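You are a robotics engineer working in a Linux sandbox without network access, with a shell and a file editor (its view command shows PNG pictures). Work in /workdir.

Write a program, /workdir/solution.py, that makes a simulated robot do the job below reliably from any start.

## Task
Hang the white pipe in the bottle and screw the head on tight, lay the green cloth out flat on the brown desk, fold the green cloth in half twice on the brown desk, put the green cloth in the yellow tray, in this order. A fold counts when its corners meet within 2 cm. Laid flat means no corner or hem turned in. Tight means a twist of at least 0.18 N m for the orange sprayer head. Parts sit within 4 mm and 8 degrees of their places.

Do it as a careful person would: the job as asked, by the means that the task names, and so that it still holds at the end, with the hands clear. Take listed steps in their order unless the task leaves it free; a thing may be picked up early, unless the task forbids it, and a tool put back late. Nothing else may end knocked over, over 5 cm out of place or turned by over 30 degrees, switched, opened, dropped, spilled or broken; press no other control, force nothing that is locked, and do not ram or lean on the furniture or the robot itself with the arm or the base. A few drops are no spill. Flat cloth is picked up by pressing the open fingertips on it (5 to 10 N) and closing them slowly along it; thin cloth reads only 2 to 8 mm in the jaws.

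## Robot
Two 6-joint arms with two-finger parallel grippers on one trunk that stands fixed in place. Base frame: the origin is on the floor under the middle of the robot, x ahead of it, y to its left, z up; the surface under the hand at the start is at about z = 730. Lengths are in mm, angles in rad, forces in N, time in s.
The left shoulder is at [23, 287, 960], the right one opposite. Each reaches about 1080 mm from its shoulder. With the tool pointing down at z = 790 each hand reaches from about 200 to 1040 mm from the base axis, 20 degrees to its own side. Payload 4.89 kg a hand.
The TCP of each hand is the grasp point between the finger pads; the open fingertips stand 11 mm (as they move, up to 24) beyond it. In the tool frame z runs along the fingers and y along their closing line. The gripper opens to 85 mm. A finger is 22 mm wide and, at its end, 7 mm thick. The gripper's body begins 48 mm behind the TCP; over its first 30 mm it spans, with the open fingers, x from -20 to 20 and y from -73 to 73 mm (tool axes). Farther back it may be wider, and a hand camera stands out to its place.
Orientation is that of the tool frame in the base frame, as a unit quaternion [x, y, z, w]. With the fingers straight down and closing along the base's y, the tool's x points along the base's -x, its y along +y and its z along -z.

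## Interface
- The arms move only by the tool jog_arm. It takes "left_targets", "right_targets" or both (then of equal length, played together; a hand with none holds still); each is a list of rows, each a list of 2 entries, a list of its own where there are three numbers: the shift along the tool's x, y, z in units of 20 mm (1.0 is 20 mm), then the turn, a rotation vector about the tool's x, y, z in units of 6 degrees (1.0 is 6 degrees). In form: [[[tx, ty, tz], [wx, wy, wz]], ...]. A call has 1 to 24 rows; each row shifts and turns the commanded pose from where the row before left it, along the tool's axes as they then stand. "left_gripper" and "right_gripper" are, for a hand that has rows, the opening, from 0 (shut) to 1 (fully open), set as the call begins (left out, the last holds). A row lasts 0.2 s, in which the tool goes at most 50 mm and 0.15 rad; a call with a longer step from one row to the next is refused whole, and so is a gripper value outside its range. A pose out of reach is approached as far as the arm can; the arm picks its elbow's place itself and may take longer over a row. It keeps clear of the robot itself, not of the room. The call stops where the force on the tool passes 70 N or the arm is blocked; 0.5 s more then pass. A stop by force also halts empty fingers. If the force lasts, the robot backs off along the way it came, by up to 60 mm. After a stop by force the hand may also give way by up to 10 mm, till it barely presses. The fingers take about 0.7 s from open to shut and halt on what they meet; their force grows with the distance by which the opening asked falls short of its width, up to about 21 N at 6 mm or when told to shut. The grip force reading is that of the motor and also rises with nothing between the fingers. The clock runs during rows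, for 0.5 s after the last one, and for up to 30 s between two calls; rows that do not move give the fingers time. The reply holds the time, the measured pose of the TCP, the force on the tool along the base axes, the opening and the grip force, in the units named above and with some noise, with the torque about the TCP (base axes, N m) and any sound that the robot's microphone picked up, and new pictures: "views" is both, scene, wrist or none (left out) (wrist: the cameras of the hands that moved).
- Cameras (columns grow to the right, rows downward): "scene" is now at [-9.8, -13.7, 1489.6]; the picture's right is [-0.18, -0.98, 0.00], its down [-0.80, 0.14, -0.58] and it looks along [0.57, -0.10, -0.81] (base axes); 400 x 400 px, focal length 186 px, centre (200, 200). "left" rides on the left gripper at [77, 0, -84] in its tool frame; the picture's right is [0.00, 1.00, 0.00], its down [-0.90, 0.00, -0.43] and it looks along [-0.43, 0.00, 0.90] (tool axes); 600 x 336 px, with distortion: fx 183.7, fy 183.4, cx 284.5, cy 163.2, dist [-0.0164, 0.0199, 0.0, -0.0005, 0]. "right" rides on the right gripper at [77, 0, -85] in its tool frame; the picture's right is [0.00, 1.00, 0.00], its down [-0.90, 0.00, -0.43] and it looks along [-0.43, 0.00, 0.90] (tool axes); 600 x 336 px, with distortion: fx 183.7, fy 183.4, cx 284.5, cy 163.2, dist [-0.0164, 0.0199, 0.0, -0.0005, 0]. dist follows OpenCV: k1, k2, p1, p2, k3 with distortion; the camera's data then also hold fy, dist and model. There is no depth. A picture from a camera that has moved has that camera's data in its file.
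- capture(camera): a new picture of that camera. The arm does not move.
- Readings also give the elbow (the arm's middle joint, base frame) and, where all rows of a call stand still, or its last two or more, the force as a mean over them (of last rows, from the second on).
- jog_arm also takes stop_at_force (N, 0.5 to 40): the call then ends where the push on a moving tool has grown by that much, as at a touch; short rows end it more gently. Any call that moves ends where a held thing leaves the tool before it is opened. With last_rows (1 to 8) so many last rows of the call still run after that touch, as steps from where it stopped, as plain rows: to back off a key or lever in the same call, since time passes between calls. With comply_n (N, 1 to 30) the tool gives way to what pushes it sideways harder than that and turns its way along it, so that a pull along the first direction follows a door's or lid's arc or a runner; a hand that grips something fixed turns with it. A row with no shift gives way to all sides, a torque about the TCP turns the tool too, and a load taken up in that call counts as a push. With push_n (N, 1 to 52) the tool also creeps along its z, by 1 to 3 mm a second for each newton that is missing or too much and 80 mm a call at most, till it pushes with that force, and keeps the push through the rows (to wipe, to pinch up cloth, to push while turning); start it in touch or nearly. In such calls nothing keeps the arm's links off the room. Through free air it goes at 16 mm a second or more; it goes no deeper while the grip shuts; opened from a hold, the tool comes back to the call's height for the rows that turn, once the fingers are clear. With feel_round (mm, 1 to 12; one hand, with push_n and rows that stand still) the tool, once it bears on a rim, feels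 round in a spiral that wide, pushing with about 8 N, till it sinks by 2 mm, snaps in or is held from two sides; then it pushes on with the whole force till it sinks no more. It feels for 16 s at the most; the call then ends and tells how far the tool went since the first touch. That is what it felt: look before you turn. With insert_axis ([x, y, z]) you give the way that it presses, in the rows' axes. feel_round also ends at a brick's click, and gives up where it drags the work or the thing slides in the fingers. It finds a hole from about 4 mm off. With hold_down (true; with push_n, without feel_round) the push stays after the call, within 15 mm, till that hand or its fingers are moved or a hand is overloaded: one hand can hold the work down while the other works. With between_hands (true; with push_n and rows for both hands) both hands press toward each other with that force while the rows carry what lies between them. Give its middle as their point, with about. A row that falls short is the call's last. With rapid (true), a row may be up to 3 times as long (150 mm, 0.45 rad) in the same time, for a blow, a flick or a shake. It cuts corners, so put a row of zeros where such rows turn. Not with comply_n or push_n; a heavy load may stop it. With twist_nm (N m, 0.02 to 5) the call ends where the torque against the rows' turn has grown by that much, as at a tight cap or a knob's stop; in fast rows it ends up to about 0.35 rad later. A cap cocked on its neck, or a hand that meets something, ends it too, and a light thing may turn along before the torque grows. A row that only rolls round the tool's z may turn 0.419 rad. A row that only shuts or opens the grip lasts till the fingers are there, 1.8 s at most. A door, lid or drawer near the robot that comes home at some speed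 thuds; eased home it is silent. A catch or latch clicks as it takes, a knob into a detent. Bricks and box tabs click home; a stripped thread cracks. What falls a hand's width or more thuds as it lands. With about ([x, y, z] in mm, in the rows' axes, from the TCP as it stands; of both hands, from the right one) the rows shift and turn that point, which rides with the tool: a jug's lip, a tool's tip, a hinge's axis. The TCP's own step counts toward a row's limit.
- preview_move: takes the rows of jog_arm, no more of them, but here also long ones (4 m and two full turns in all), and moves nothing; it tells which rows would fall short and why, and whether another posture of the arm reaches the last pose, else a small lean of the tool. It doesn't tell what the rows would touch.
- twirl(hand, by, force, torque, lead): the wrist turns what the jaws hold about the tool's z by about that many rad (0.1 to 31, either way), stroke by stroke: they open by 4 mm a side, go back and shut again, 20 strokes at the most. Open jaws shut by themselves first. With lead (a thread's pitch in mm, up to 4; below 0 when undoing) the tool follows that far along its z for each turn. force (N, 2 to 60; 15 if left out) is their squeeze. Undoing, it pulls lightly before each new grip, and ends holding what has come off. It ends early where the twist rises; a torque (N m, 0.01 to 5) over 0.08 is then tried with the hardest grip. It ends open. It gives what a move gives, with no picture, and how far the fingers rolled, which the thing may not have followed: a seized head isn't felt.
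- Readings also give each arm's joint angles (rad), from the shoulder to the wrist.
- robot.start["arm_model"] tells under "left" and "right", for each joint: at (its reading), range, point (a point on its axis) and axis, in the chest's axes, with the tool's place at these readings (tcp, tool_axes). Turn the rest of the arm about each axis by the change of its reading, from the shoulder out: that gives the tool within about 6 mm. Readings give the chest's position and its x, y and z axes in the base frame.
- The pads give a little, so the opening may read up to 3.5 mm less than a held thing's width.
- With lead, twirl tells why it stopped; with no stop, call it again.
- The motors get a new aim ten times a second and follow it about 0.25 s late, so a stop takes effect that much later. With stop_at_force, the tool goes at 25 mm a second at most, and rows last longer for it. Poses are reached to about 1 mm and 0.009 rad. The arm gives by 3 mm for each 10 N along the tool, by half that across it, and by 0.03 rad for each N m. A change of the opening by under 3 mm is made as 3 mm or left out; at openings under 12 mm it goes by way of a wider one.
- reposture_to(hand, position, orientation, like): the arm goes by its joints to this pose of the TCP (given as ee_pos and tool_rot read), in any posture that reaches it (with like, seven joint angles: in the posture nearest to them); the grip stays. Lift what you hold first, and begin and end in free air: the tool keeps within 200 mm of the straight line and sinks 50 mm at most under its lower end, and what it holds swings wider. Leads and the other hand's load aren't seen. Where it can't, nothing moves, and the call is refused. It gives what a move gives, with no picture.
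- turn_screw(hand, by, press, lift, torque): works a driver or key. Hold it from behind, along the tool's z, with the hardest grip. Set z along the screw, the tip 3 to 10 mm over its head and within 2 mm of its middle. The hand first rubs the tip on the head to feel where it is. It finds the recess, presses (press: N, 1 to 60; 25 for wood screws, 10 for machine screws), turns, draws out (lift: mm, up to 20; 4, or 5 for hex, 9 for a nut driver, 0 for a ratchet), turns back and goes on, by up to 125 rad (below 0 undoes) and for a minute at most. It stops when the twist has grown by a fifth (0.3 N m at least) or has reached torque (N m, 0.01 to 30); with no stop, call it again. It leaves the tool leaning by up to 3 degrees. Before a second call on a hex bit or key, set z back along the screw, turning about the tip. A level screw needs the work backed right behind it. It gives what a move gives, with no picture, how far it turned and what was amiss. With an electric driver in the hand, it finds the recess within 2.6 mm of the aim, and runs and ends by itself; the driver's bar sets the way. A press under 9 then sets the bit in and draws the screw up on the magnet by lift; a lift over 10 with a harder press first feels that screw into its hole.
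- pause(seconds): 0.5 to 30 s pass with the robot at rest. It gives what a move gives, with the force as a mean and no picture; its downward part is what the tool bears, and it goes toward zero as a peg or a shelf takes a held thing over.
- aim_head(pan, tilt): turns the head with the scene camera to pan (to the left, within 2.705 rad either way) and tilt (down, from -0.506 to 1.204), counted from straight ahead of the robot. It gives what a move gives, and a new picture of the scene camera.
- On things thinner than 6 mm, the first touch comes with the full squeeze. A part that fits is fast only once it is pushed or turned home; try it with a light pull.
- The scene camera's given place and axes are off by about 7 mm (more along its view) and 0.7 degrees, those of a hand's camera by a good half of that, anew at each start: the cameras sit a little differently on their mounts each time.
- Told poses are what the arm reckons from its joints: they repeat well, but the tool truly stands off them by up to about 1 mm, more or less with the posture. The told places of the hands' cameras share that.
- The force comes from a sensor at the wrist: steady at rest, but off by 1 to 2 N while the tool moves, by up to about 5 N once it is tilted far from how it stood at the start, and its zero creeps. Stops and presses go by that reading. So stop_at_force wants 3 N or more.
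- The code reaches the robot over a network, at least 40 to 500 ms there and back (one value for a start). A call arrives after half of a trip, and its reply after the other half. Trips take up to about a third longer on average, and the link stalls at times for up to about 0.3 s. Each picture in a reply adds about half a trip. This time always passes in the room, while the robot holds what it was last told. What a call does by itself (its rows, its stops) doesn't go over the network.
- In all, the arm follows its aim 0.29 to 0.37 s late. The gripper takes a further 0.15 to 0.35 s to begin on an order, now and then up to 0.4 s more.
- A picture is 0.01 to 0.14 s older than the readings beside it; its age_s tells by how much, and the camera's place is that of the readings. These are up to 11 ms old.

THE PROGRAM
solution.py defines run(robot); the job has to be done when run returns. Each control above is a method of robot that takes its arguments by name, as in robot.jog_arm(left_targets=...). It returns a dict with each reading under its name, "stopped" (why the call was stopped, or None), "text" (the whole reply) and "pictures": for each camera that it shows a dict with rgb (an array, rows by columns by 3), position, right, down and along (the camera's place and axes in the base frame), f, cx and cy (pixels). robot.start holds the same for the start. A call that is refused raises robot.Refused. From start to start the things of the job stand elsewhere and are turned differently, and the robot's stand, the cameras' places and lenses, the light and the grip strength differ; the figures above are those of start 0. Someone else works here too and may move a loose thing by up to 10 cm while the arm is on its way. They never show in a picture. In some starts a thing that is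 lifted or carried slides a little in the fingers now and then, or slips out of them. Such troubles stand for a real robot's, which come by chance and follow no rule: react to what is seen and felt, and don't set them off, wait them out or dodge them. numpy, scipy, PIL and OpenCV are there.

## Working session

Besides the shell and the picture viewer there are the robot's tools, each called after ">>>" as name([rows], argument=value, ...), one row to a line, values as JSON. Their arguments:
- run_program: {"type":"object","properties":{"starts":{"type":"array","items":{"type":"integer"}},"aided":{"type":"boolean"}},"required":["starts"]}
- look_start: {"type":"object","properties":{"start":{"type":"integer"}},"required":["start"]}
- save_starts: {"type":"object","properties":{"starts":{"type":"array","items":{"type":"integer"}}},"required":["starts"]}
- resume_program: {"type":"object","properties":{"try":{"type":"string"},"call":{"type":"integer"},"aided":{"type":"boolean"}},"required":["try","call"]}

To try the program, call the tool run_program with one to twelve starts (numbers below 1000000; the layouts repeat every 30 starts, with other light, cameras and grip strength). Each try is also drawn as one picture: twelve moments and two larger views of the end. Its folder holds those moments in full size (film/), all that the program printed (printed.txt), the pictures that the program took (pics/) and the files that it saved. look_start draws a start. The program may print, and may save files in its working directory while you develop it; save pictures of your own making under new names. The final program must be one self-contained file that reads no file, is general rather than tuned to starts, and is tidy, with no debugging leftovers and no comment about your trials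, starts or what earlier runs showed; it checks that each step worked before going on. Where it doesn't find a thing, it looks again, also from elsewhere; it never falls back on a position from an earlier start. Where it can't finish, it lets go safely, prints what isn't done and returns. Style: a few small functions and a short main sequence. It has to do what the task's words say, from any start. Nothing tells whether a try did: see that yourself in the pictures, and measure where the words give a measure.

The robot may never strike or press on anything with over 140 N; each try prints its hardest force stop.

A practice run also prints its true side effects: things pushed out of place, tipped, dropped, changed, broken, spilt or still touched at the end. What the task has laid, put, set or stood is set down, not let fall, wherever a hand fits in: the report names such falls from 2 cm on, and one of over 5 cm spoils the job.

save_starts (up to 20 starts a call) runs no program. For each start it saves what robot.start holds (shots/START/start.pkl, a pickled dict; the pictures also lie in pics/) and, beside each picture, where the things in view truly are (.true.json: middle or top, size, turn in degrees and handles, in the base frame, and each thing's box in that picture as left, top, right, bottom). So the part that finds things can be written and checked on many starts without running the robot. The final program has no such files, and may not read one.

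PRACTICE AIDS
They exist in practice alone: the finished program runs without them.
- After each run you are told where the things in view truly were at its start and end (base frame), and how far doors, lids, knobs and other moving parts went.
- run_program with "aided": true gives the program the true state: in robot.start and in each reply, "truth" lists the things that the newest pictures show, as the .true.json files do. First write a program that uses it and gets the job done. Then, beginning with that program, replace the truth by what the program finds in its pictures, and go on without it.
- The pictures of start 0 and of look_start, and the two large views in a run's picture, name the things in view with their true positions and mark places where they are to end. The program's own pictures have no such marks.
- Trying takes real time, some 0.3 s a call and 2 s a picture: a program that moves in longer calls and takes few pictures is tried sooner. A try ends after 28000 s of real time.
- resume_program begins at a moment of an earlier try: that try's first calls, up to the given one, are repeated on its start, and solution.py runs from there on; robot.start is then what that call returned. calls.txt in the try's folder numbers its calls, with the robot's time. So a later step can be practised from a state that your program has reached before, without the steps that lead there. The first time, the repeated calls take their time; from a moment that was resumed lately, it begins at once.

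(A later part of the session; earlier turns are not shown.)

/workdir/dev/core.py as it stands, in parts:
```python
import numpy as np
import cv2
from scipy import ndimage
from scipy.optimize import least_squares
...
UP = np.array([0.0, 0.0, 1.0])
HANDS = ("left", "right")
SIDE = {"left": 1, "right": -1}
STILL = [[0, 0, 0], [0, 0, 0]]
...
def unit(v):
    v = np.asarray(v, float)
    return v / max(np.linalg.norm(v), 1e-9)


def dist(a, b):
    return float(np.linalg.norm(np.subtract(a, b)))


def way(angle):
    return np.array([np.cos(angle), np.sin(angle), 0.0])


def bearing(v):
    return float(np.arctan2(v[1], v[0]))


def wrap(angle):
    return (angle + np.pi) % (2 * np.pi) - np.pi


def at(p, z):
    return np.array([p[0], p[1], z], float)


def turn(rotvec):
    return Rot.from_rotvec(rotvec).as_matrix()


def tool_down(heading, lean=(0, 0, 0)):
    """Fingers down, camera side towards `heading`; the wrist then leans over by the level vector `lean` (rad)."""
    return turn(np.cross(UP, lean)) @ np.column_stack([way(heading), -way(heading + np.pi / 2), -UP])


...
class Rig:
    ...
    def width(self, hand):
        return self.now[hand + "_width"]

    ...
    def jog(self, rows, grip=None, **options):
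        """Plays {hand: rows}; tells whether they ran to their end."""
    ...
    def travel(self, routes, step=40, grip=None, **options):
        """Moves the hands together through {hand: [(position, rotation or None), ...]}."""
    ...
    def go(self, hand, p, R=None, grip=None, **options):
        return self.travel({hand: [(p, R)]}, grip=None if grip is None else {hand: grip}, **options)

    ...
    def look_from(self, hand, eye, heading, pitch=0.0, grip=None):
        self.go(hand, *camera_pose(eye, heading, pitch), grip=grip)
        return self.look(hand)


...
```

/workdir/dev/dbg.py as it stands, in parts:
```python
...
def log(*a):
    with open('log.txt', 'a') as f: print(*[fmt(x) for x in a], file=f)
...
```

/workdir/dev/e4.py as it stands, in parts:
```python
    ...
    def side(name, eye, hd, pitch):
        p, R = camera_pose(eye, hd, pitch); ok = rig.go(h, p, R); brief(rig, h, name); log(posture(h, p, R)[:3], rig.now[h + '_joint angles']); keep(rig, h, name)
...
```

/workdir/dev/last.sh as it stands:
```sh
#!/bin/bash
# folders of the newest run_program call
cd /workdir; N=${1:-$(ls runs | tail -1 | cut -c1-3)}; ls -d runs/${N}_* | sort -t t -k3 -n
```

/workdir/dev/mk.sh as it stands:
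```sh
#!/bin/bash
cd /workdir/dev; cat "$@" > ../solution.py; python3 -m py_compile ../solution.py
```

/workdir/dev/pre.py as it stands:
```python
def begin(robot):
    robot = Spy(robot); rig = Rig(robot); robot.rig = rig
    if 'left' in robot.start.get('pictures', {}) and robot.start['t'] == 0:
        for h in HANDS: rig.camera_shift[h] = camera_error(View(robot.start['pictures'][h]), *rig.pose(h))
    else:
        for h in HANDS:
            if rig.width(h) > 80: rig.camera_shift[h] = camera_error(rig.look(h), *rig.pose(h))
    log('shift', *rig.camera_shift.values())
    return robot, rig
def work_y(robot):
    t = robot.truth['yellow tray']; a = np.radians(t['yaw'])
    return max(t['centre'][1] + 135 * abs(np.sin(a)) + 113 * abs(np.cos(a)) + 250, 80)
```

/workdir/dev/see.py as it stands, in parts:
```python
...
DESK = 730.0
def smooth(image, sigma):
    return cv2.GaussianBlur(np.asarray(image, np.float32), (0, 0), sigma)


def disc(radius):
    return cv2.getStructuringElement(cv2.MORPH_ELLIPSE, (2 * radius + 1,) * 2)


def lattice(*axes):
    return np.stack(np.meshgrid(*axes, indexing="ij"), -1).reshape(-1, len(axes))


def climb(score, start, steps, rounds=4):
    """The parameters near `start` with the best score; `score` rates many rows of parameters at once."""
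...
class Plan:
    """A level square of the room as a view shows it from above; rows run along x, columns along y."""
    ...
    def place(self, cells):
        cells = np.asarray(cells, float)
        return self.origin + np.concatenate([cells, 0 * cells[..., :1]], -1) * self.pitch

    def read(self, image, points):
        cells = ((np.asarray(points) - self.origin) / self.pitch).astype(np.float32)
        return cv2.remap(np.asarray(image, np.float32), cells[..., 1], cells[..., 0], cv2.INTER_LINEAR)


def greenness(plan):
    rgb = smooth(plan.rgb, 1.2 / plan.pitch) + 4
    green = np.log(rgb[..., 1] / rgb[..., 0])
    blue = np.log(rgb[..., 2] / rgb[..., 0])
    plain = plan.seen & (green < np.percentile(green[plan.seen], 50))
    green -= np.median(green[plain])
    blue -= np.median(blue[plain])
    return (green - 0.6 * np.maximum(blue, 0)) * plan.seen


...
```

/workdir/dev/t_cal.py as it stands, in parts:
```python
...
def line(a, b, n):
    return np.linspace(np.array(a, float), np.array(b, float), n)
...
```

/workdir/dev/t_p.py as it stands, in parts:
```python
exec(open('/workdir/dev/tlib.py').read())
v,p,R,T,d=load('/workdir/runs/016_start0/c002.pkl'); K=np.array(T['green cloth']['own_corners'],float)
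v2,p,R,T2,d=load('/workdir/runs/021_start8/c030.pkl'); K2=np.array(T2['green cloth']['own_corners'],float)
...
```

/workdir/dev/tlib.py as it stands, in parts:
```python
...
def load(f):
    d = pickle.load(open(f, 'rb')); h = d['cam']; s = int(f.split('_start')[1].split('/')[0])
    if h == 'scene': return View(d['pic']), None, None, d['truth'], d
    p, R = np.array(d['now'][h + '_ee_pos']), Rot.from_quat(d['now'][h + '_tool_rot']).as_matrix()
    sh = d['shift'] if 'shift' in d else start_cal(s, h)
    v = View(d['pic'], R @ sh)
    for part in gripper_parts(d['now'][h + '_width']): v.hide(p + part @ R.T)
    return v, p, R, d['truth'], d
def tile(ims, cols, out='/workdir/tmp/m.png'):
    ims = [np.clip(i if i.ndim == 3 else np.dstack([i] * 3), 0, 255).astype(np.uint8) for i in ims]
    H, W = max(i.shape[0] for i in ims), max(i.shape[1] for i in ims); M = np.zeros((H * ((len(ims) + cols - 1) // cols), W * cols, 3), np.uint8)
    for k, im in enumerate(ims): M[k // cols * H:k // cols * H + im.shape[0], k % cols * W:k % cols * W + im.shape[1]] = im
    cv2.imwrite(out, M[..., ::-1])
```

View /workdir/tmp/m.png

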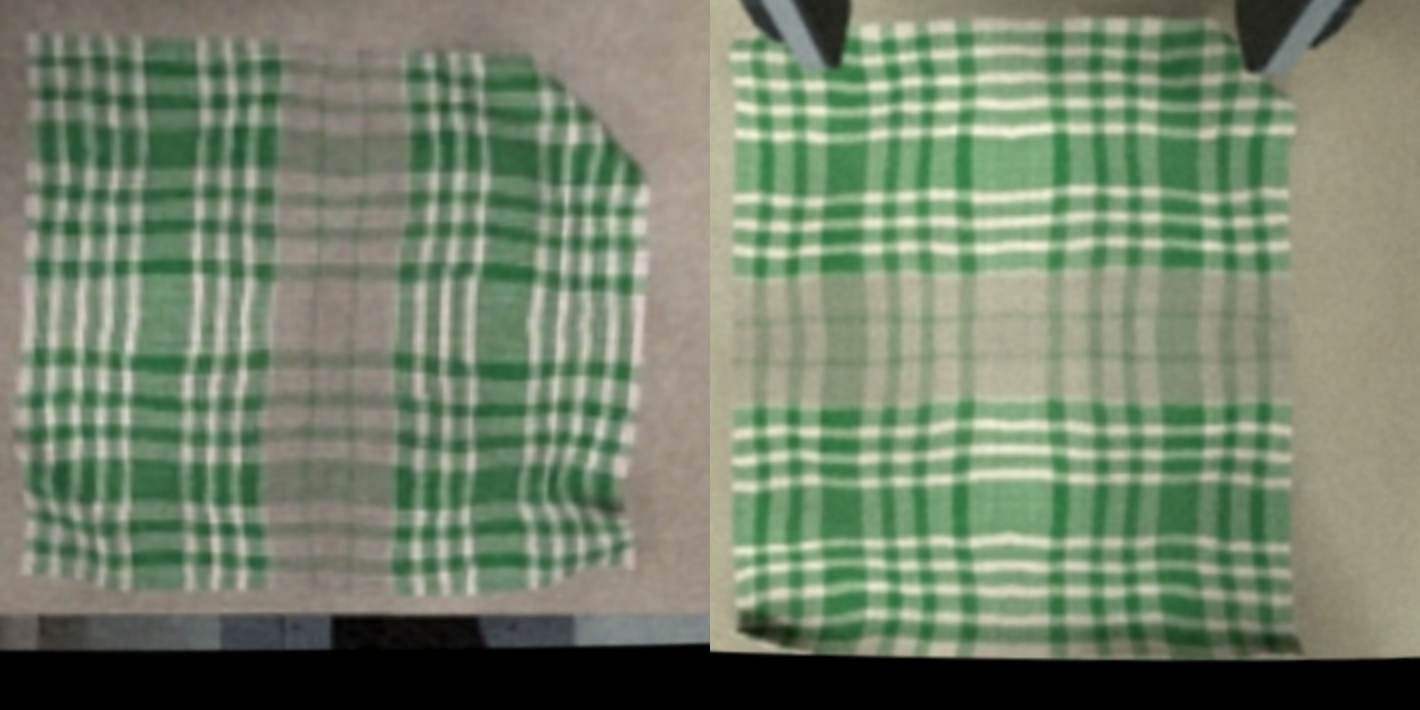

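```bash
cd /workdir/dev; python3 - <<'E'
s=open('see.py').read()
s=s[:s.index('def greenness')]
s=s.replace('''    def read(self, image, points):
        cells = ((np.asarray(points) - self.origin) / self.pitch).astype(np.float32)
        return cv2.remap(np.asarray(image, np.float32), cells[..., 1], cells[..., 0], cv2.INTER_LINEAR)
''','''    def read(self, image, points):
        cells = (np.asarray(points)[..., :2] - self.origin[:2]) / self.pitch
        return ndimage.map_coordinates(image, np.moveaxis(cells, -1, 0), order=1, output=np.float32)
''')
s+='''def placed(shape, poses):
    """The flat points of `shape` moved by each of the poses (x, y, angle)."""
    c, s = np.cos(poses[:, 2:3]), np.sin(poses[:, 2:3])
    u, v = np.transpose(shape)[:2]
    return np.stack([poses[:, :1] + c * u - s * v, poses[:, 1:2] + s * u + c * v], -1)


def likeness(samples, pattern):
    """The correlation of each row of samples with a pattern."""
    samples = samples - samples.mean(-1, keepdims=True)
    return samples @ unit(pattern - pattern.mean()) / (np.linalg.norm(samples, axis=-1) + 1e-6)


class Cloth:
    """The cloth as one view shows it: the desk points it covers, and those of its own corners that lie open."""

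    def __init__(self, view, around):
        self.plan = plan = Plan(view, around, 330, DESK + 2, 2.0)
        rgb = smooth(plan.rgb, 0.5) + 4
        green, blue = np.log(rgb[..., 1] / rgb[..., 0]), np.log(rgb[..., 2] / rgb[..., 0])
        plain = plan.seen & (green < np.median(green[plan.seen]))
        green, blue = green - np.median(green[plain]), blue - np.median(blue[plain])
        green = (green - 0.6 * np.maximum(smooth(blue, 1), 0)) * plan.seen
        strong = smooth(green, 1.5) > 0.15
        self.found = strong.sum() > 150
        if self.found:
            self.green = green / np.percentile(green[strong], 80)
            self.mask = self.outline()
            self.points = plan.place(np.argwhere(self.mask))

    def outline(self):
        mask = cv2.morphologyEx((smooth(self.green, 0.7) > 0.3).astype(np.uint8), cv2.MORPH_CLOSE, disc(3))
        labels, n = ndimage.label(mask)
        weight = ndimage.sum(self.green > 0.6, labels, np.arange(1, n + 1))
        near = np.unique(labels[ndimage.distance_transform_edt(labels != 1 + np.argmax(weight)) < 42])
        mask = np.isin(labels, [k for k in near if k and weight[k - 1] > 15]).astype(np.uint8)
        return cv2.morphologyEx(mask, cv2.MORPH_CLOSE, disc(36))

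    def corner_fit(self, poses, mirror):
        """How well the plaid fits a corner at each pose, the angle being that of the short side."""
        inside = lattice(np.arange(2, 48, 3.0), np.arange(2, 50, 3.0))
        rim = np.array([p for a in range(-8, 45, 6) for b in (-5, -11) for p in ((a, b), (b, a))])
        u, v = inside.T
        plaid = 0.7 * np.cos(2 * np.pi * (u - 15.5) / 16.3) * (u > 6) - np.cos(2 * np.pi * (v - 1.5) / 13.5)
        cloth, desk = (self.plan.read(self.green, placed(s * [1, mirror], poses)) for s in (inside, rim))
        return likeness(cloth, plaid) - 2 * np.maximum(desk - 0.1, 0).mean(1)

    def corners(self):
        """(fit, place, way along the short side, way along the long side) of each open corner, best first."""
        found = []
        edge = max(cv2.findContours(self.mask, cv2.RETR_EXTERNAL, cv2.CHAIN_APPROX_NONE)[0], key=len)
        for point in self.plan.place(cv2.approxPolyDP(edge, 4, True)[:, 0, ::-1]):
            near = self.points[np.linalg.norm(self.points - point, axis=1) < 35]
            if len(near) > 420:
                continue
            for mirror in (1, -1):
                angle = bearing(near.mean(0) - point) - mirror * np.pi / 4
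                trials = [*point[:2], angle] + lattice(*[np.arange(-12, 13, 3)] * 2, np.arange(-0.5, 0.55, 0.125))
                start = trials[np.argmax(self.corner_fit(trials, mirror))]
                pose, fit = climb(lambda poses: self.corner_fit(poses, mirror), start, [0.8, 0.8, 0.03], 1)
                found.append((fit, at(pose, DESK), way(pose[2]), way(pose[2] + mirror * np.pi / 2)))
        found.sort(key=lambda corner: -corner[0])
        return [c for k, c in enumerate(found) if c[0] > 0.3 and all(dist(c[1], b[1]) > 35 for b in found[:k])]
'''
open('see.py','w').write(s)
E
cat > t_c.py <<'E'
exec(open('/workdir/dev/tlib.py').read())
import time
fs=[f for pat in sys.argv[1:] for f in sorted(glob.glob(f'/workdir/runs/{pat}/c*.pkl')) if 'survey' in pickle.load(open(f,'rb'))['who']]
ims=[]; t0=time.time()
for f in fs:
    v,p,R,T,d=load(f); c=T['green cloth']; C=Cloth(v,c['centre']); K=np.array(c['own_corners'],float)
    im=np.ascontiguousarray(np.clip(C.plan.rgb*115/np.median(C.plan.rgb[C.plan.seen]),0,255).astype(np.uint8))
    cv2.drawContours(im,cv2.findContours(C.mask,0,1)[0],-1,(0,0,255),1); im=np.ascontiguousarray(im[::-1,::-1][45:-45,45:-45])
    px=lambda q: tuple((330-45-((q-C.plan.origin)/2)[[1,0]]).astype(int).tolist())
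    for k in K: cv2.circle(im,px(k),2,(255,0,0),-1)
    for fit,q,a,b in C.corners():
        e=np.linalg.norm((K-q)[:,:2],axis=1).min()
        cv2.line(im,px(q),px(q+a*30),(255,255,0)); cv2.line(im,px(q),px(q+b*30),(0,255,255)); cv2.putText(im,'%d/%d'%(fit*100,e),tuple(np.clip(px(q),[0,10],[200,235]).tolist()),0,.4,(255,255,255))
    ims.append(im)
print((time.time()-t0)/len(fs)); tile(ims,int(os.environ.get('W',8)))
E
W=6 python3 t_c.py '021_start[0-7]'
```

```text
0.5582159062226614
```

View /workdir/tmp/m.png

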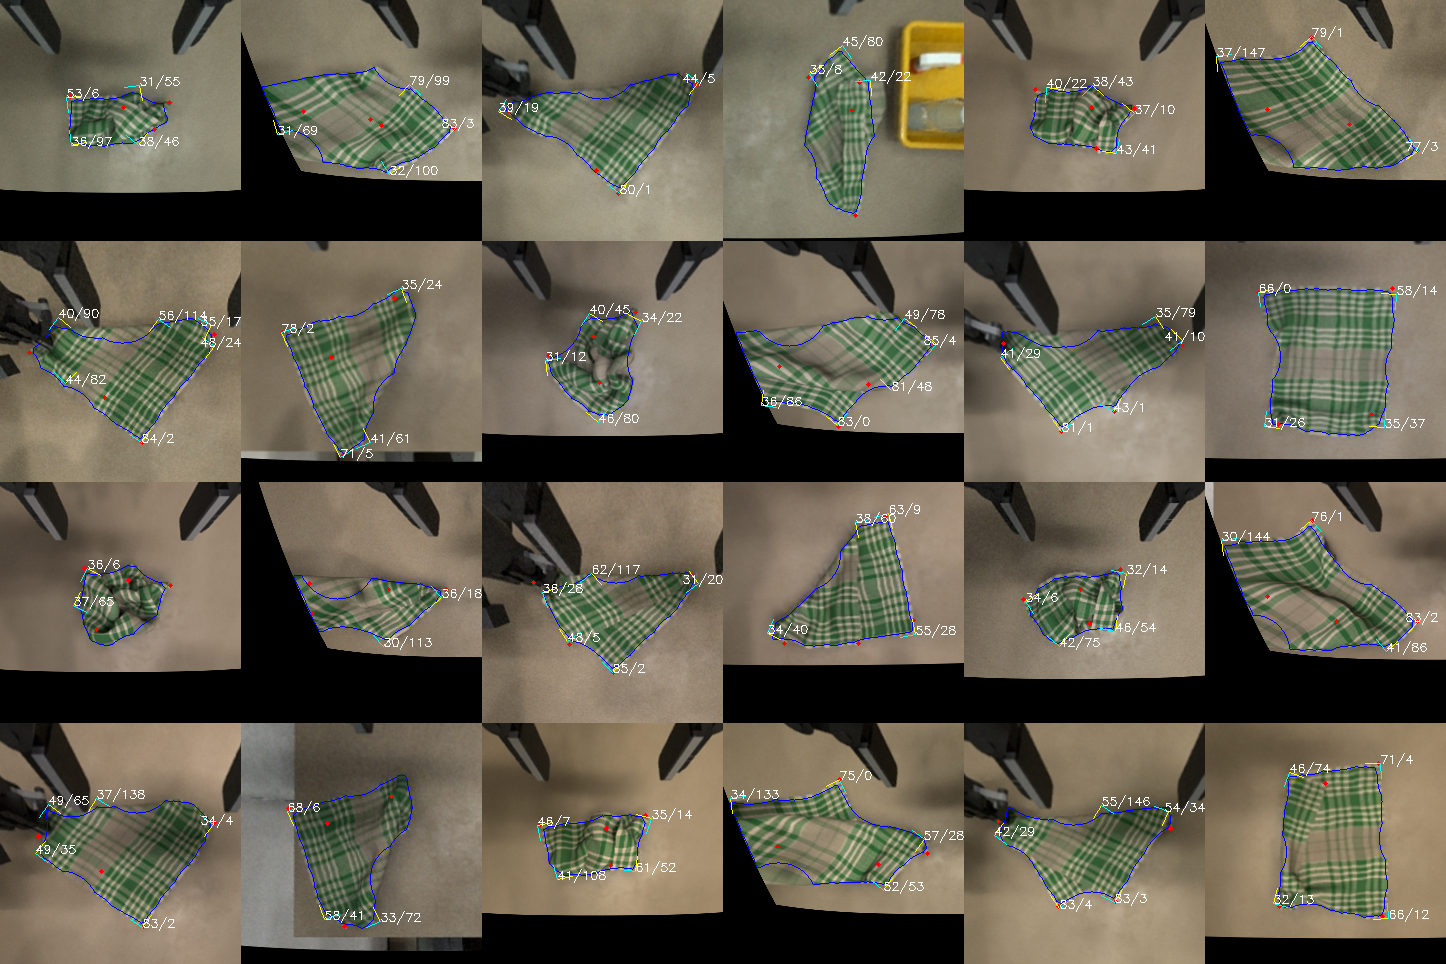

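```bash
cd /workdir/dev; python3 - <<'E'
s=open('see.py').read()
s=s.replace('''                found.append((fit, at(pose, DESK), way(pose[2]), way(pose[2] + mirror * np.pi / 2)))
''','''                corner = Corner(fit, at(pose, DESK), (way(pose[2]), way(pose[2] + mirror * np.pi / 2)))
                if not self.surrounds(corner.place + 15 * corner.sides[0] - 25 * corner.sides[1]):
                    found.append(corner)
''').replace('''        found.sort(key=lambda corner: -corner[0])
        return [c for k, c in enumerate(found) if c[0] > 0.3 and all(dist(c[1], b[1]) > 35 for b in found[:k])]
''','''        found.sort(key=lambda corner: -corner.fit)
        return [c for k, c in enumerate(found) if c.fit > 0.3 and all(dist(c.place, b.place) > 35 for b in found[:k])]

    def surrounds(self, point):
        return cv2.pointPolygonTest(self.hull, (float(point[0]), float(point[1])), False) > 0

    def tip(self, direction):
        """The outermost point of the cloth in a direction, and the way from there into the cloth."""
        reach = self.points @ direction
        tip = self.points[reach > reach.max() - 2].mean(0)
        return tip, unit(self.points[np.linalg.norm(self.points - tip, axis=1) < 45].mean(0) - tip)
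''').replace('''            self.points = plan.place(np.argwhere(self.mask))
''','''            self.points = plan.place(np.argwhere(self.mask))
            self.middle = self.points.mean(0)
            self.hull = cv2.convexHull(self.points[:, :2].astype(np.float32))
''').replace('''class Cloth:''','''Corner = namedtuple("Corner", "fit place sides")


class Cloth:''').replace('''        """(fit, place, way along the short side, way along the long side) of each open corner, best first."""''','''        """The open corners, best first, each with the ways along its short and its long side."""''')
open('see.py','w').write(s)
c=open('core.py').read()
c=c.replace("import numpy as np\nimport cv2\n","from collections import namedtuple\nfrom itertools import combinations\n\nimport cv2\nimport numpy as np\n")
open('core.py','w').write(c)
t=open('t_c.py').read().replace("for fit,q,a,b in","for fit,q,(a,b) in"); open('t_c.py','w').write(t)
E
cat > cloth.py <<'E'


# ---- The cloth

SIDES = (280.0, 318.0)
TOUCH = DESK + 25
NEAR, FAR = 345.0, 685.0
X, Y = way(0), way(np.pi / 2)
PARK = {"left": ([430, 480, 1100], tool_down(np.pi)), "right": ([430, -300, 1100], tool_down(np.pi))}


def across(direction, prefer=np.pi):
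    """The tool rotation whose jaws close along a level direction."""
    heading = bearing(direction) + np.pi / 2
    return tool_down(min((heading, heading + np.pi), key=lambda h: abs(wrap(h - prefer))))


def pinch(rig, spots, opening=42):
    """Pinches up the cloth at {hand: (point, rotation)}; tells whether every hand holds it."""
    rig.travel({h: [(at(rig.pose(h)[0], max(rig.pose(h)[0][2], 860)), None), (at(p, 860), R), (at(p, TOUCH + 12), R)]
                for h, (p, R) in spots.items()}, grip={h: opening for h in spots})
    for hand, (p, R) in spots.items():
        rig.go(hand, at(p, TOUCH - 12), R, step=4, stop_at_force=4)
    rig.jog({h: [STILL] * 5 for h in spots}, {h: 0 for h in spots}, push_n=7)
    rig.travel({h: [(rig.pose(h)[0] + 12 * UP, None)] for h in spots}, step=4, grip={h: 0 for h in spots})
    return all(rig.width(h) > 0.5 for h in spots)


def let_go(rig, hands, opening=50):
    rig.jog({h: [STILL] * 2 for h in hands}, {h: opening for h in hands})
    rig.travel({h: [(rig.pose(h)[0] + 90 * UP, None)] for h in hands})


def survey(rig, around, height=420):
    return Cloth(rig.look_from("left", at(around, DESK + height), np.pi, 0.25, grip=85), around)


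def trail(rig, y, point, inward, heading):
    """Lets the cloth hang from one point and draws it out along the desk."""
    if pinch(rig, {"left": (point, across(inward))}):
        R = tool_down(heading)
        path = [(-150, 420), (-140, 370), (20, 215), (160, 70), (225, 6)]
        rig.travel({"left": [(at(point, 900), None)] + [([510, y + s, TOUCH + z], R) for s, z in path]}, step=28)
    let_go(rig, ["left"])


def open_edge(corners):
    """The best two corners that share a side: ({hand: (corner, way to the other, way into the cloth)}, side)."""
    pairs = []
    for pair in combinations([c for c in corners if c.fit > 0.55], 2):
        a, b = sorted(pair, key=lambda c: -c.place[1])
        chord = b.place - a.place
        for k in (0, 1):
            straight = min(a.sides[k] @ unit(chord), -b.sides[k] @ unit(chord))
            if straight > 0.75 and 170 < np.linalg.norm(chord) < SIDES[k] + 20:
                holds = {h: (c.place, c.sides[k], c.sides[1 - k]) for h, c in zip(HANDS, (a, b))}
                pairs.append((a.fit + b.fit + straight, holds, k))
    return max(pairs, key=lambda pair: pair[0])[1:] if pairs else None


def sweep(rig, y, spins, drop, ahead):
    """Lifts the cloth held by both hands, pulls it taut along y, and draws it down onto the desk along x."""
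    poses = {h: rig.pose(h) for h in HANDS}
    middle = (poses["left"][0] + poses["right"][0]) / 2
    span, top = dist(poses["left"][0], poses["right"][0]), TOUCH + drop + 20
    end = FAR if ahead > 0 else NEAR
    start = end - ahead * (drop + 30)
    rig.travel({h: [(at(middle + (p - middle) * 0.92, TOUCH + drop / 2), None),
                    ([start, y + SIDE[h] * span * 0.45, top], turn(UP * spins[h]) @ R)]
                for h, (p, R) in poses.items()}, step=25)
    rig.travel({h: [([start, y + SIDE[h] * 165, top], None)] for h in HANDS}, step=3, stop_at_force=3)
    half = dist(rig.pose("left")[0], rig.pose("right")[0]) / 2 - 2
    path = [(0, drop - 15), (0.45, drop * 0.48), (0.82, drop * 0.13), (1, 4)]
    rig.travel({h: [([start + (end - start) * s, y + SIDE[h] * half, TOUCH + z], None) for s, z in path]
                for h in HANDS}, step=25)
    return 2 * half


def spread(rig, y, holds, side):
    """Takes one side of the cloth by its corners and lays the cloth out from it."""
    spots, spins, ahead = {}, {}, 0
    for hand, (place, along, inward) in holds.items():
        spins[hand] = wrap(bearing(-SIDE[hand] * Y) - bearing(along))
        spots[hand] = place + 14 * along + 15 * inward, tool_down(bearing(-along))
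        ahead -= turn(UP * spins[hand]) @ inward @ X
    if pinch(rig, spots):
        log('span', sweep(rig, y, spins, SIDES[1 - side] - 30, 1 if ahead > 0.5 else -1), 'ahead', ahead)
    let_go(rig, HANDS)
    rig.go("right", *PARK["right"])
E
cat > e17.py <<'E'
def run(robot):
    robot, rig = begin(robot); y = work_y(robot)
    around = np.array(robot.truth['green cloth']['centre']); height = 280; sweeps = 0
    for k in range(7):
        cloth = survey(rig, around, height); corners = cloth.corners(); height = 420; around = [515, y, 0]
        log('corners', *[np.r_[c.fit * 100, c.place[:2]].astype(int) for c in corners])
        if robot.truth['green cloth']['lies_open'] > 0.985 or sweeps == 2: break
        edge = open_edge(corners)
        if edge:
            spread(rig, y, *edge); sweeps += 1
        elif corners and corners[0].fit > 0.65:
            c = corners[0]; inward = unit(c.sides[0] + c.sides[1])
            trail(rig, y, c.place + 20 * inward, inward, np.pi / 2 if k % 2 else np.pi)
        else:
            tip, inward = cloth.tip(unit([0.4, 1 if k == 0 else -1, 0]))
            trail(rig, y, tip + 20 * inward, inward, np.pi / 2 if k % 2 else np.pi)
    else: survey(rig, around)
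E
./mk.sh core.py see.py cloth.py dbg.py pre.py e17.py
cat > lg.sh <<'E'
#!/bin/bash
# lg.sh run start 'sed range' : compact log
grep -v -e capture -e "look_from" /workdir/runs/$1_start$2/log.txt | sed -e 's/= bottle.*cloth/= cloth/' -e "s/{'[^}]*}//" -e 's/stopped in row.*as was asked[^a-z].*/STOP/' -e '/^#/s/Tz[-0-9.]* //g' -e '/^#/s/\.[0-9]\([],]\)/\1/g' -e 's/, /,/g' -e 's/^ *//' | cut -c1-${C:-170} | sed -n "${3:-p}"
E
chmod +x lg.sh
```

```text
(no output)
```

>>> run_program(starts=[0,1,2,3,5,7,8,10], aided=true)

```text
start 0: the program ran to its end; ended at 198 s after 72 calls; force stops 0; side effects: none; picture: runs/022_start0/film.png
truly, at the start (base frame, mm): small bottle middle [513.0, -252.0, 809.0], turned 88.0 degrees; suction pipe middle [563.0, -395.0, 741.0], turned 88.0 degrees; orange sprayer head middle [613.0, -270.0, 764.0], turned 88.0 degrees; green cloth middle [594.0, 196.0, 753.0], its own corners [[619.0, 189.0, 734.0], [629.0, 97.0, 747.0], [576.0, 127.0, 737.0], [641.0, 296.0, 732.0]], 19% lying open; brown desk top [613.0, -95.0, 730.0], turned -90.0 degrees; round tray top [566.0, -333.0, 734.0], turned 88.0 degrees; yellow tray middle [566.0, -333.0, 756.0], turned 88.0 degrees
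truly, at the end (base frame, mm): small bottle middle [513.0, -252.0, 809.0], turned 88.0 degrees; suction pipe middle [563.0, -395.0, 741.0], turned 88.0 degrees; orange sprayer head middle [613.0, -270.0, 764.0], turned 88.0 degrees; green cloth middle [529.0, 145.0, 740.0], its own corners [[498.0, -32.0, 746.0], [471.0, 71.0, 741.0], [529.0, 257.0, 748.0], [587.0, 77.0, 732.0]], 40% lying open; brown desk top [613.0, -95.0, 730.0], turned -90.0 degrees; round tray top [566.0, -333.0, 734.0], turned 88.0 degrees; yellow tray middle [566.0, -333.0, 756.0], turned 88.0 degrees

start 1: the program ran to its end; ended at 215 s after 72 calls; force stops 0; side effects: none; picture: runs/022_start1/film.png
truly, at the start (base frame, mm): small bottle middle [596.0, -223.0, 809.0], turned 64.0 degrees; suction pipe middle [582.0, -373.0, 741.0], turned 64.0 degrees; orange sprayer head middle [679.0, -281.0, 764.0], turned 64.0 degrees; green cloth middle [634.0, 144.0, 752.0], its own corners [[660.0, 129.0, 731.0], [658.0, 44.0, 746.0], [577.0, 119.0, 761.0], [695.0, 241.0, 732.0]], 22% lying open; brown desk top [713.0, -145.0, 730.0], turned -90.0 degrees; round tray top [610.0, -319.0, 734.0], turned 64.0 degrees; yellow tray middle [610.0, -319.0, 756.0], turned 64.0 degrees
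truly, at the end (base frame, mm): small bottle middle [596.0, -223.0, 809.0], turned 64.0 degrees; suction pipe middle [582.0, -373.0, 741.0], turned 64.0 degrees; orange sprayer head middle [679.0, -281.0, 764.0], turned 64.0 degrees; green cloth middle [464.0, 173.0, 742.0], its own corners [[403.0, 3.0, 736.0], [489.0, 126.0, 744.0], [492.0, 313.0, 776.0], [443.0, 96.0, 767.0]], 34% lying open; brown desk top [713.0, -145.0, 730.0], turned -90.0 degrees; round tray top [610.0, -319.0, 734.0], turned 64.0 degrees; yellow tray middle [610.0, -319.0, 756.0], turned 64.0 degrees

start 2: the program ran to its end; ended at 153 s after 58 calls; force stops 0; side effects: none; picture: runs/022_start2/film.png
truly, at the start (base frame, mm): small bottle middle [401.0, -266.0, 809.0], turned 163.0 degrees; suction pipe middle [552.0, -256.0, 741.0], turned 163.0 degrees; orange sprayer head middle [446.0, -175.0, 764.0], turned 163.0 degrees; green cloth middle [540.0, 185.0, 749.0], its own corners [[590.0, 203.0, 732.0], [637.0, 119.0, 758.0], [498.0, 191.0, 731.0], [552.0, 293.0, 738.0]], 27% lying open; brown desk top [613.0, -45.0, 730.0], turned -90.0 degrees; round tray top [494.0, -237.0, 734.0], turned 163.0 degrees; yellow tray middle [494.0, -237.0, 756.0], turned 163.0 degrees
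truly, at the end (base frame, mm): small bottle middle [401.0, -266.0, 809.0], turned 163.0 degrees; suction pipe middle [552.0, -256.0, 741.0], turned 163.0 degrees; orange sprayer head middle [446.0, -175.0, 764.0], turned 163.0 degrees; green cloth middle [581.0, 166.0, 732.0], its own corners [[481.0, 320.0, 731.0], [708.0, 304.0, 753.0], [709.0, 6.0, 741.0], [477.0, 12.0, 738.0]], 90% lying open; brown desk top [613.0, -45.0, 730.0], turned -90.0 degrees; round tray top [494.0, -237.0, 734.0], turned 163.0 degrees; yellow tray middle [494.0, -237.0, 756.0], turned 163.0 degrees

start 3: the program ran to its end; ended at 153 s after 58 calls; force stops 0; side effects: none; picture: runs/022_start3/film.png
truly, at the start (base frame, mm): small bottle middle [558.0, -317.0, 809.0], turned 136.0 degrees; suction pipe middle [698.0, -375.0, 741.0], turned 136.0 degrees; orange sprayer head middle [639.0, -255.0, 764.0], turned 136.0 degrees; green cloth middle [583.0, 212.0, 752.0], its own corners [[627.0, 196.0, 731.0], [616.0, 111.0, 741.0], [529.0, 259.0, 733.0], [650.0, 283.0, 731.0]], 23% lying open; brown desk top [663.0, -95.0, 730.0], turned -90.0 degrees; round tray top [654.0, -332.0, 734.0], turned 136.0 degrees; yellow tray middle [654.0, -332.0, 756.0], turned 136.0 degrees
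truly, at the end (base frame, mm): small bottle middle [558.0, -317.0, 809.0], turned 136.0 degrees; suction pipe middle [698.0, -375.0, 741.0], turned 136.0 degrees; orange sprayer head middle [639.0, -255.0, 764.0], turned 136.0 degrees; green cloth middle [556.0, 92.0, 732.0], its own corners [[427.0, 226.0, 731.0], [422.0, -16.0, 734.0], [708.0, -45.0, 731.0], [705.0, 228.0, 739.0]], 92% lying open; brown desk top [663.0, -95.0, 730.0], turned -90.0 degrees; round tray top [654.0, -332.0, 734.0], turned 136.0 degrees; yellow tray middle [654.0, -332.0, 756.0], turned 136.0 degrees

start 5: the program ran to its end; ended at 208 s after 76 calls; force stops 0; side effects: none; picture: runs/022_start5/film.png
truly, at the start (base frame, mm): small bottle middle [686.0, -351.0, 809.0], turned -155.0 degrees; suction pipe middle [792.0, -243.0, 741.0], turned -155.0 degrees; orange sprayer head middle [658.0, -254.0, 764.0], turned -155.0 degrees; green cloth middle [691.0, 148.0, 754.0], its own corners [[717.0, 156.0, 735.0], [756.0, 76.0, 739.0], [649.0, 138.0, 787.0], [696.0, 270.0, 731.0]], 23% lying open; brown desk top [713.0, -145.0, 730.0], turned -90.0 degrees; round tray top [736.0, -268.0, 734.0], turned -155.0 degrees; yellow tray middle [736.0, -268.0, 756.0], turned -155.0 degrees
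truly, at the end (base frame, mm): small bottle middle [686.0, -351.0, 809.0], turned -155.0 degrees; suction pipe middle [792.0, -243.0, 741.0], turned -155.0 degrees; orange sprayer head middle [658.0, -254.0, 764.0], turned -155.0 degrees; green cloth middle [535.0, 242.0, 742.0], its own corners [[438.0, 153.0, 742.0], [541.0, 128.0, 744.0], [601.0, 235.0, 742.0], [513.0, 326.0, 743.0]], 42% lying open; brown desk top [713.0, -145.0, 730.0], turned -90.0 degrees; round tray top [736.0, -268.0, 734.0], turned -155.0 degrees

start 7: the program ran to its end; ended at 197 s after 72 calls; force stops 0; side effects: none; picture: runs/022_start7/film.png
truly, at the start (base frame, mm): small bottle middle [754.0, -464.0, 809.0], turned -93.0 degrees; suction pipe middle [706.0, -320.0, 741.0], turned -93.0 degrees; orange sprayer head middle [654.0, -444.0, 764.0], turned -93.0 degrees; green cloth middle [571.0, 212.0, 749.0], its own corners [[601.0, 203.0, 731.0], [627.0, 126.0, 739.0], [527.0, 196.0, 766.0], [609.0, 335.0, 732.0]], 23% lying open; brown desk top [663.0, -45.0, 730.0], turned -90.0 degrees; round tray top [702.0, -382.0, 734.0], turned -93.0 degrees; yellow tray middle [702.0, -382.0, 756.0], turned -93.0 degrees
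truly, at the end (base frame, mm): small bottle middle [754.0, -464.0, 809.0], turned -93.0 degrees; suction pipe middle [706.0, -320.0, 741.0], turned -93.0 degrees; orange sprayer head middle [654.0, -444.0, 764.0], turned -93.0 degrees; green cloth middle [496.0, 130.0, 739.0], its own corners [[507.0, 94.0, 731.0], [441.0, -64.0, 732.0], [647.0, 133.0, 731.0], [507.0, 314.0, 742.0]], 67% lying open; brown desk top [663.0, -45.0, 730.0], turned -90.0 degrees; round tray top [702.0, -382.0, 734.0], turned -93.0 degrees; yellow tray middle [702.0, -382.0, 756.0], turned -93.0 degrees

start 8: the program ran to its end; ended at 107 s after 39 calls; force stops 0; side effects: none; picture: runs/022_start8/film.png
truly, at the start (base frame, mm): small bottle middle [666.0, -435.0, 809.0], turned -93.0 degrees; suction pipe middle [618.0, -291.0, 741.0], turned -93.0 degrees; orange sprayer head middle [567.0, -415.0, 764.0], turned -93.0 degrees; green cloth middle [707.0, 222.0, 753.0], its own corners [[738.0, 220.0, 731.0], [760.0, 141.0, 742.0], [659.0, 180.0, 755.0], [739.0, 330.0, 732.0]], 21% lying open; brown desk top [713.0, -45.0, 730.0], turned -90.0 degrees; round tray top [615.0, -352.0, 734.0], turned -93.0 degrees; yellow tray middle [615.0, -352.0, 756.0], turned -93.0 degrees
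truly, at the end (base frame, mm): small bottle middle [666.0, -435.0, 809.0], turned -93.0 degrees; suction pipe middle [618.0, -291.0, 741.0], turned -93.0 degrees; orange sprayer head middle [567.0, -415.0, 764.0], turned -93.0 degrees; green cloth middle [465.0, 77.0, 732.0], its own corners [[333.0, -70.0, 745.0], [565.0, -81.0, 731.0], [569.0, 233.0, 731.0], [335.0, 232.0, 743.0]], 90% lying open; brown desk top [713.0, -45.0, 730.0], turned -90.0 degrees; round tray top [615.0, -352.0, 734.0], turned -93.0 degrees; yellow tray middle [615.0, -352.0, 756.0], turned -93.0 degrees

start 10: the program ran to its end; ended at 112 s after 39 calls; force stops 0; side effects: none; picture: runs/022_start10/film.png
truly, at the start (base frame, mm): small bottle middle [440.0, -398.0, 809.0], turned 150.0 degrees; suction pipe middle [590.0, -422.0, 741.0], turned 150.0 degrees; orange sprayer head middle [504.0, -319.0, 764.0], turned 150.0 degrees; green cloth middle [635.0, 299.0, 753.0], its own corners [[689.0, 287.0, 731.0], [678.0, 206.0, 761.0], [588.0, 329.0, 731.0], [693.0, 385.0, 735.0]], 25% lying open; brown desk top [663.0, 5.0, 730.0], turned -90.0 degrees; round tray top [537.0, -391.0, 734.0], turned 150.0 degrees; yellow tray middle [537.0, -391.0, 756.0], turned 150.0 degrees
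truly, at the end (base frame, mm): small bottle middle [440.0, -398.0, 809.0], turned 150.0 degrees; suction pipe middle [590.0, -422.0, 741.0], turned 150.0 degrees; orange sprayer head middle [504.0, -319.0, 764.0], turned 150.0 degrees; green cloth middle [581.0, 86.0, 732.0], its own corners [[712.0, -68.0, 731.0], [473.0, -51.0, 731.0], [473.0, 247.0, 731.0], [708.0, 235.0, 738.0]], 89% lying open; brown desk top [663.0, 5.0, 730.0], turned -90.0 degrees; round tray top [537.0, -391.0, 734.0], turned 150.0 degrees; yellow tray middle [537.0, -391.0, 756.0], turned 150.0 degrees
```

```bash
cd /workdir; dev/sheet.py 022 8 2.7 260; for r in $(dev/last.sh); do echo $r $(grep -h -e span $r/log.txt | xargs) '|' $(grep -h "pinch.*gripper.: 0.0" $r/log.txt | grep -v push_n | grep -o " w[0-9.]* g[0-9]*" | xargs) '|' $(grep -c -i -e "reach" -e "thud" -e "left the" $r/log.txt); done
```

```text
runs/022_start0 | w2.8 g5 w1.5 g21 w2.0 g18 w3.5 g5 w3.2 g6 w2.8 g20 w2.8 g3 | 0
runs/022_start1 | w0.9 g37 w2.3 g17 w2.0 g37 w2.3 g5 w2.9 g5 w5.2 g25 w2.0 g37 | 0
runs/022_start2 span 300.40 ahead -2.00 span 276.70 ahead 2.00 | w2.9 g34 w1.9 g34 w2.6 g35 w2.6 g35 w9.9 g35 w2.6 g35 w2.6 g35 | 0
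runs/022_start3 span 238.00 ahead -2.00 span 258.10 ahead 2.00 | w2.3 g33 w2.3 g32 w3.1 g32 w2.3 g33 w2.7 g20 w8.4 g33 w2.3 g32 | 0
runs/022_start5 span 325.10 ahead 2.00 | w2.4 g7 w2.4 g24 w3.5 g8 w4.0 g3 w2.9 g24 w3.2 g24 w2.4 g24 w3.2 g4 | 1
runs/022_start7 | w2.9 g6 w2.9 g24 w2.2 g11 w2.5 g3 w2.2 g24 w2.5 g24 w2.2 g23 | 0
runs/022_start8 span 285.90 ahead 2.00 span 289.60 ahead -2.00 | w2.0 g30 w2.3 g30 w2.3 g29 w1.6 g30 w2.0 g30 | 0
runs/022_start10 span 325.60 ahead -2.00 span 284.60 ahead 2.00 | w2.4 g31 w3.2 g5 w2.4 g30 w2.4 g31 w2.4 g31 | 0
```

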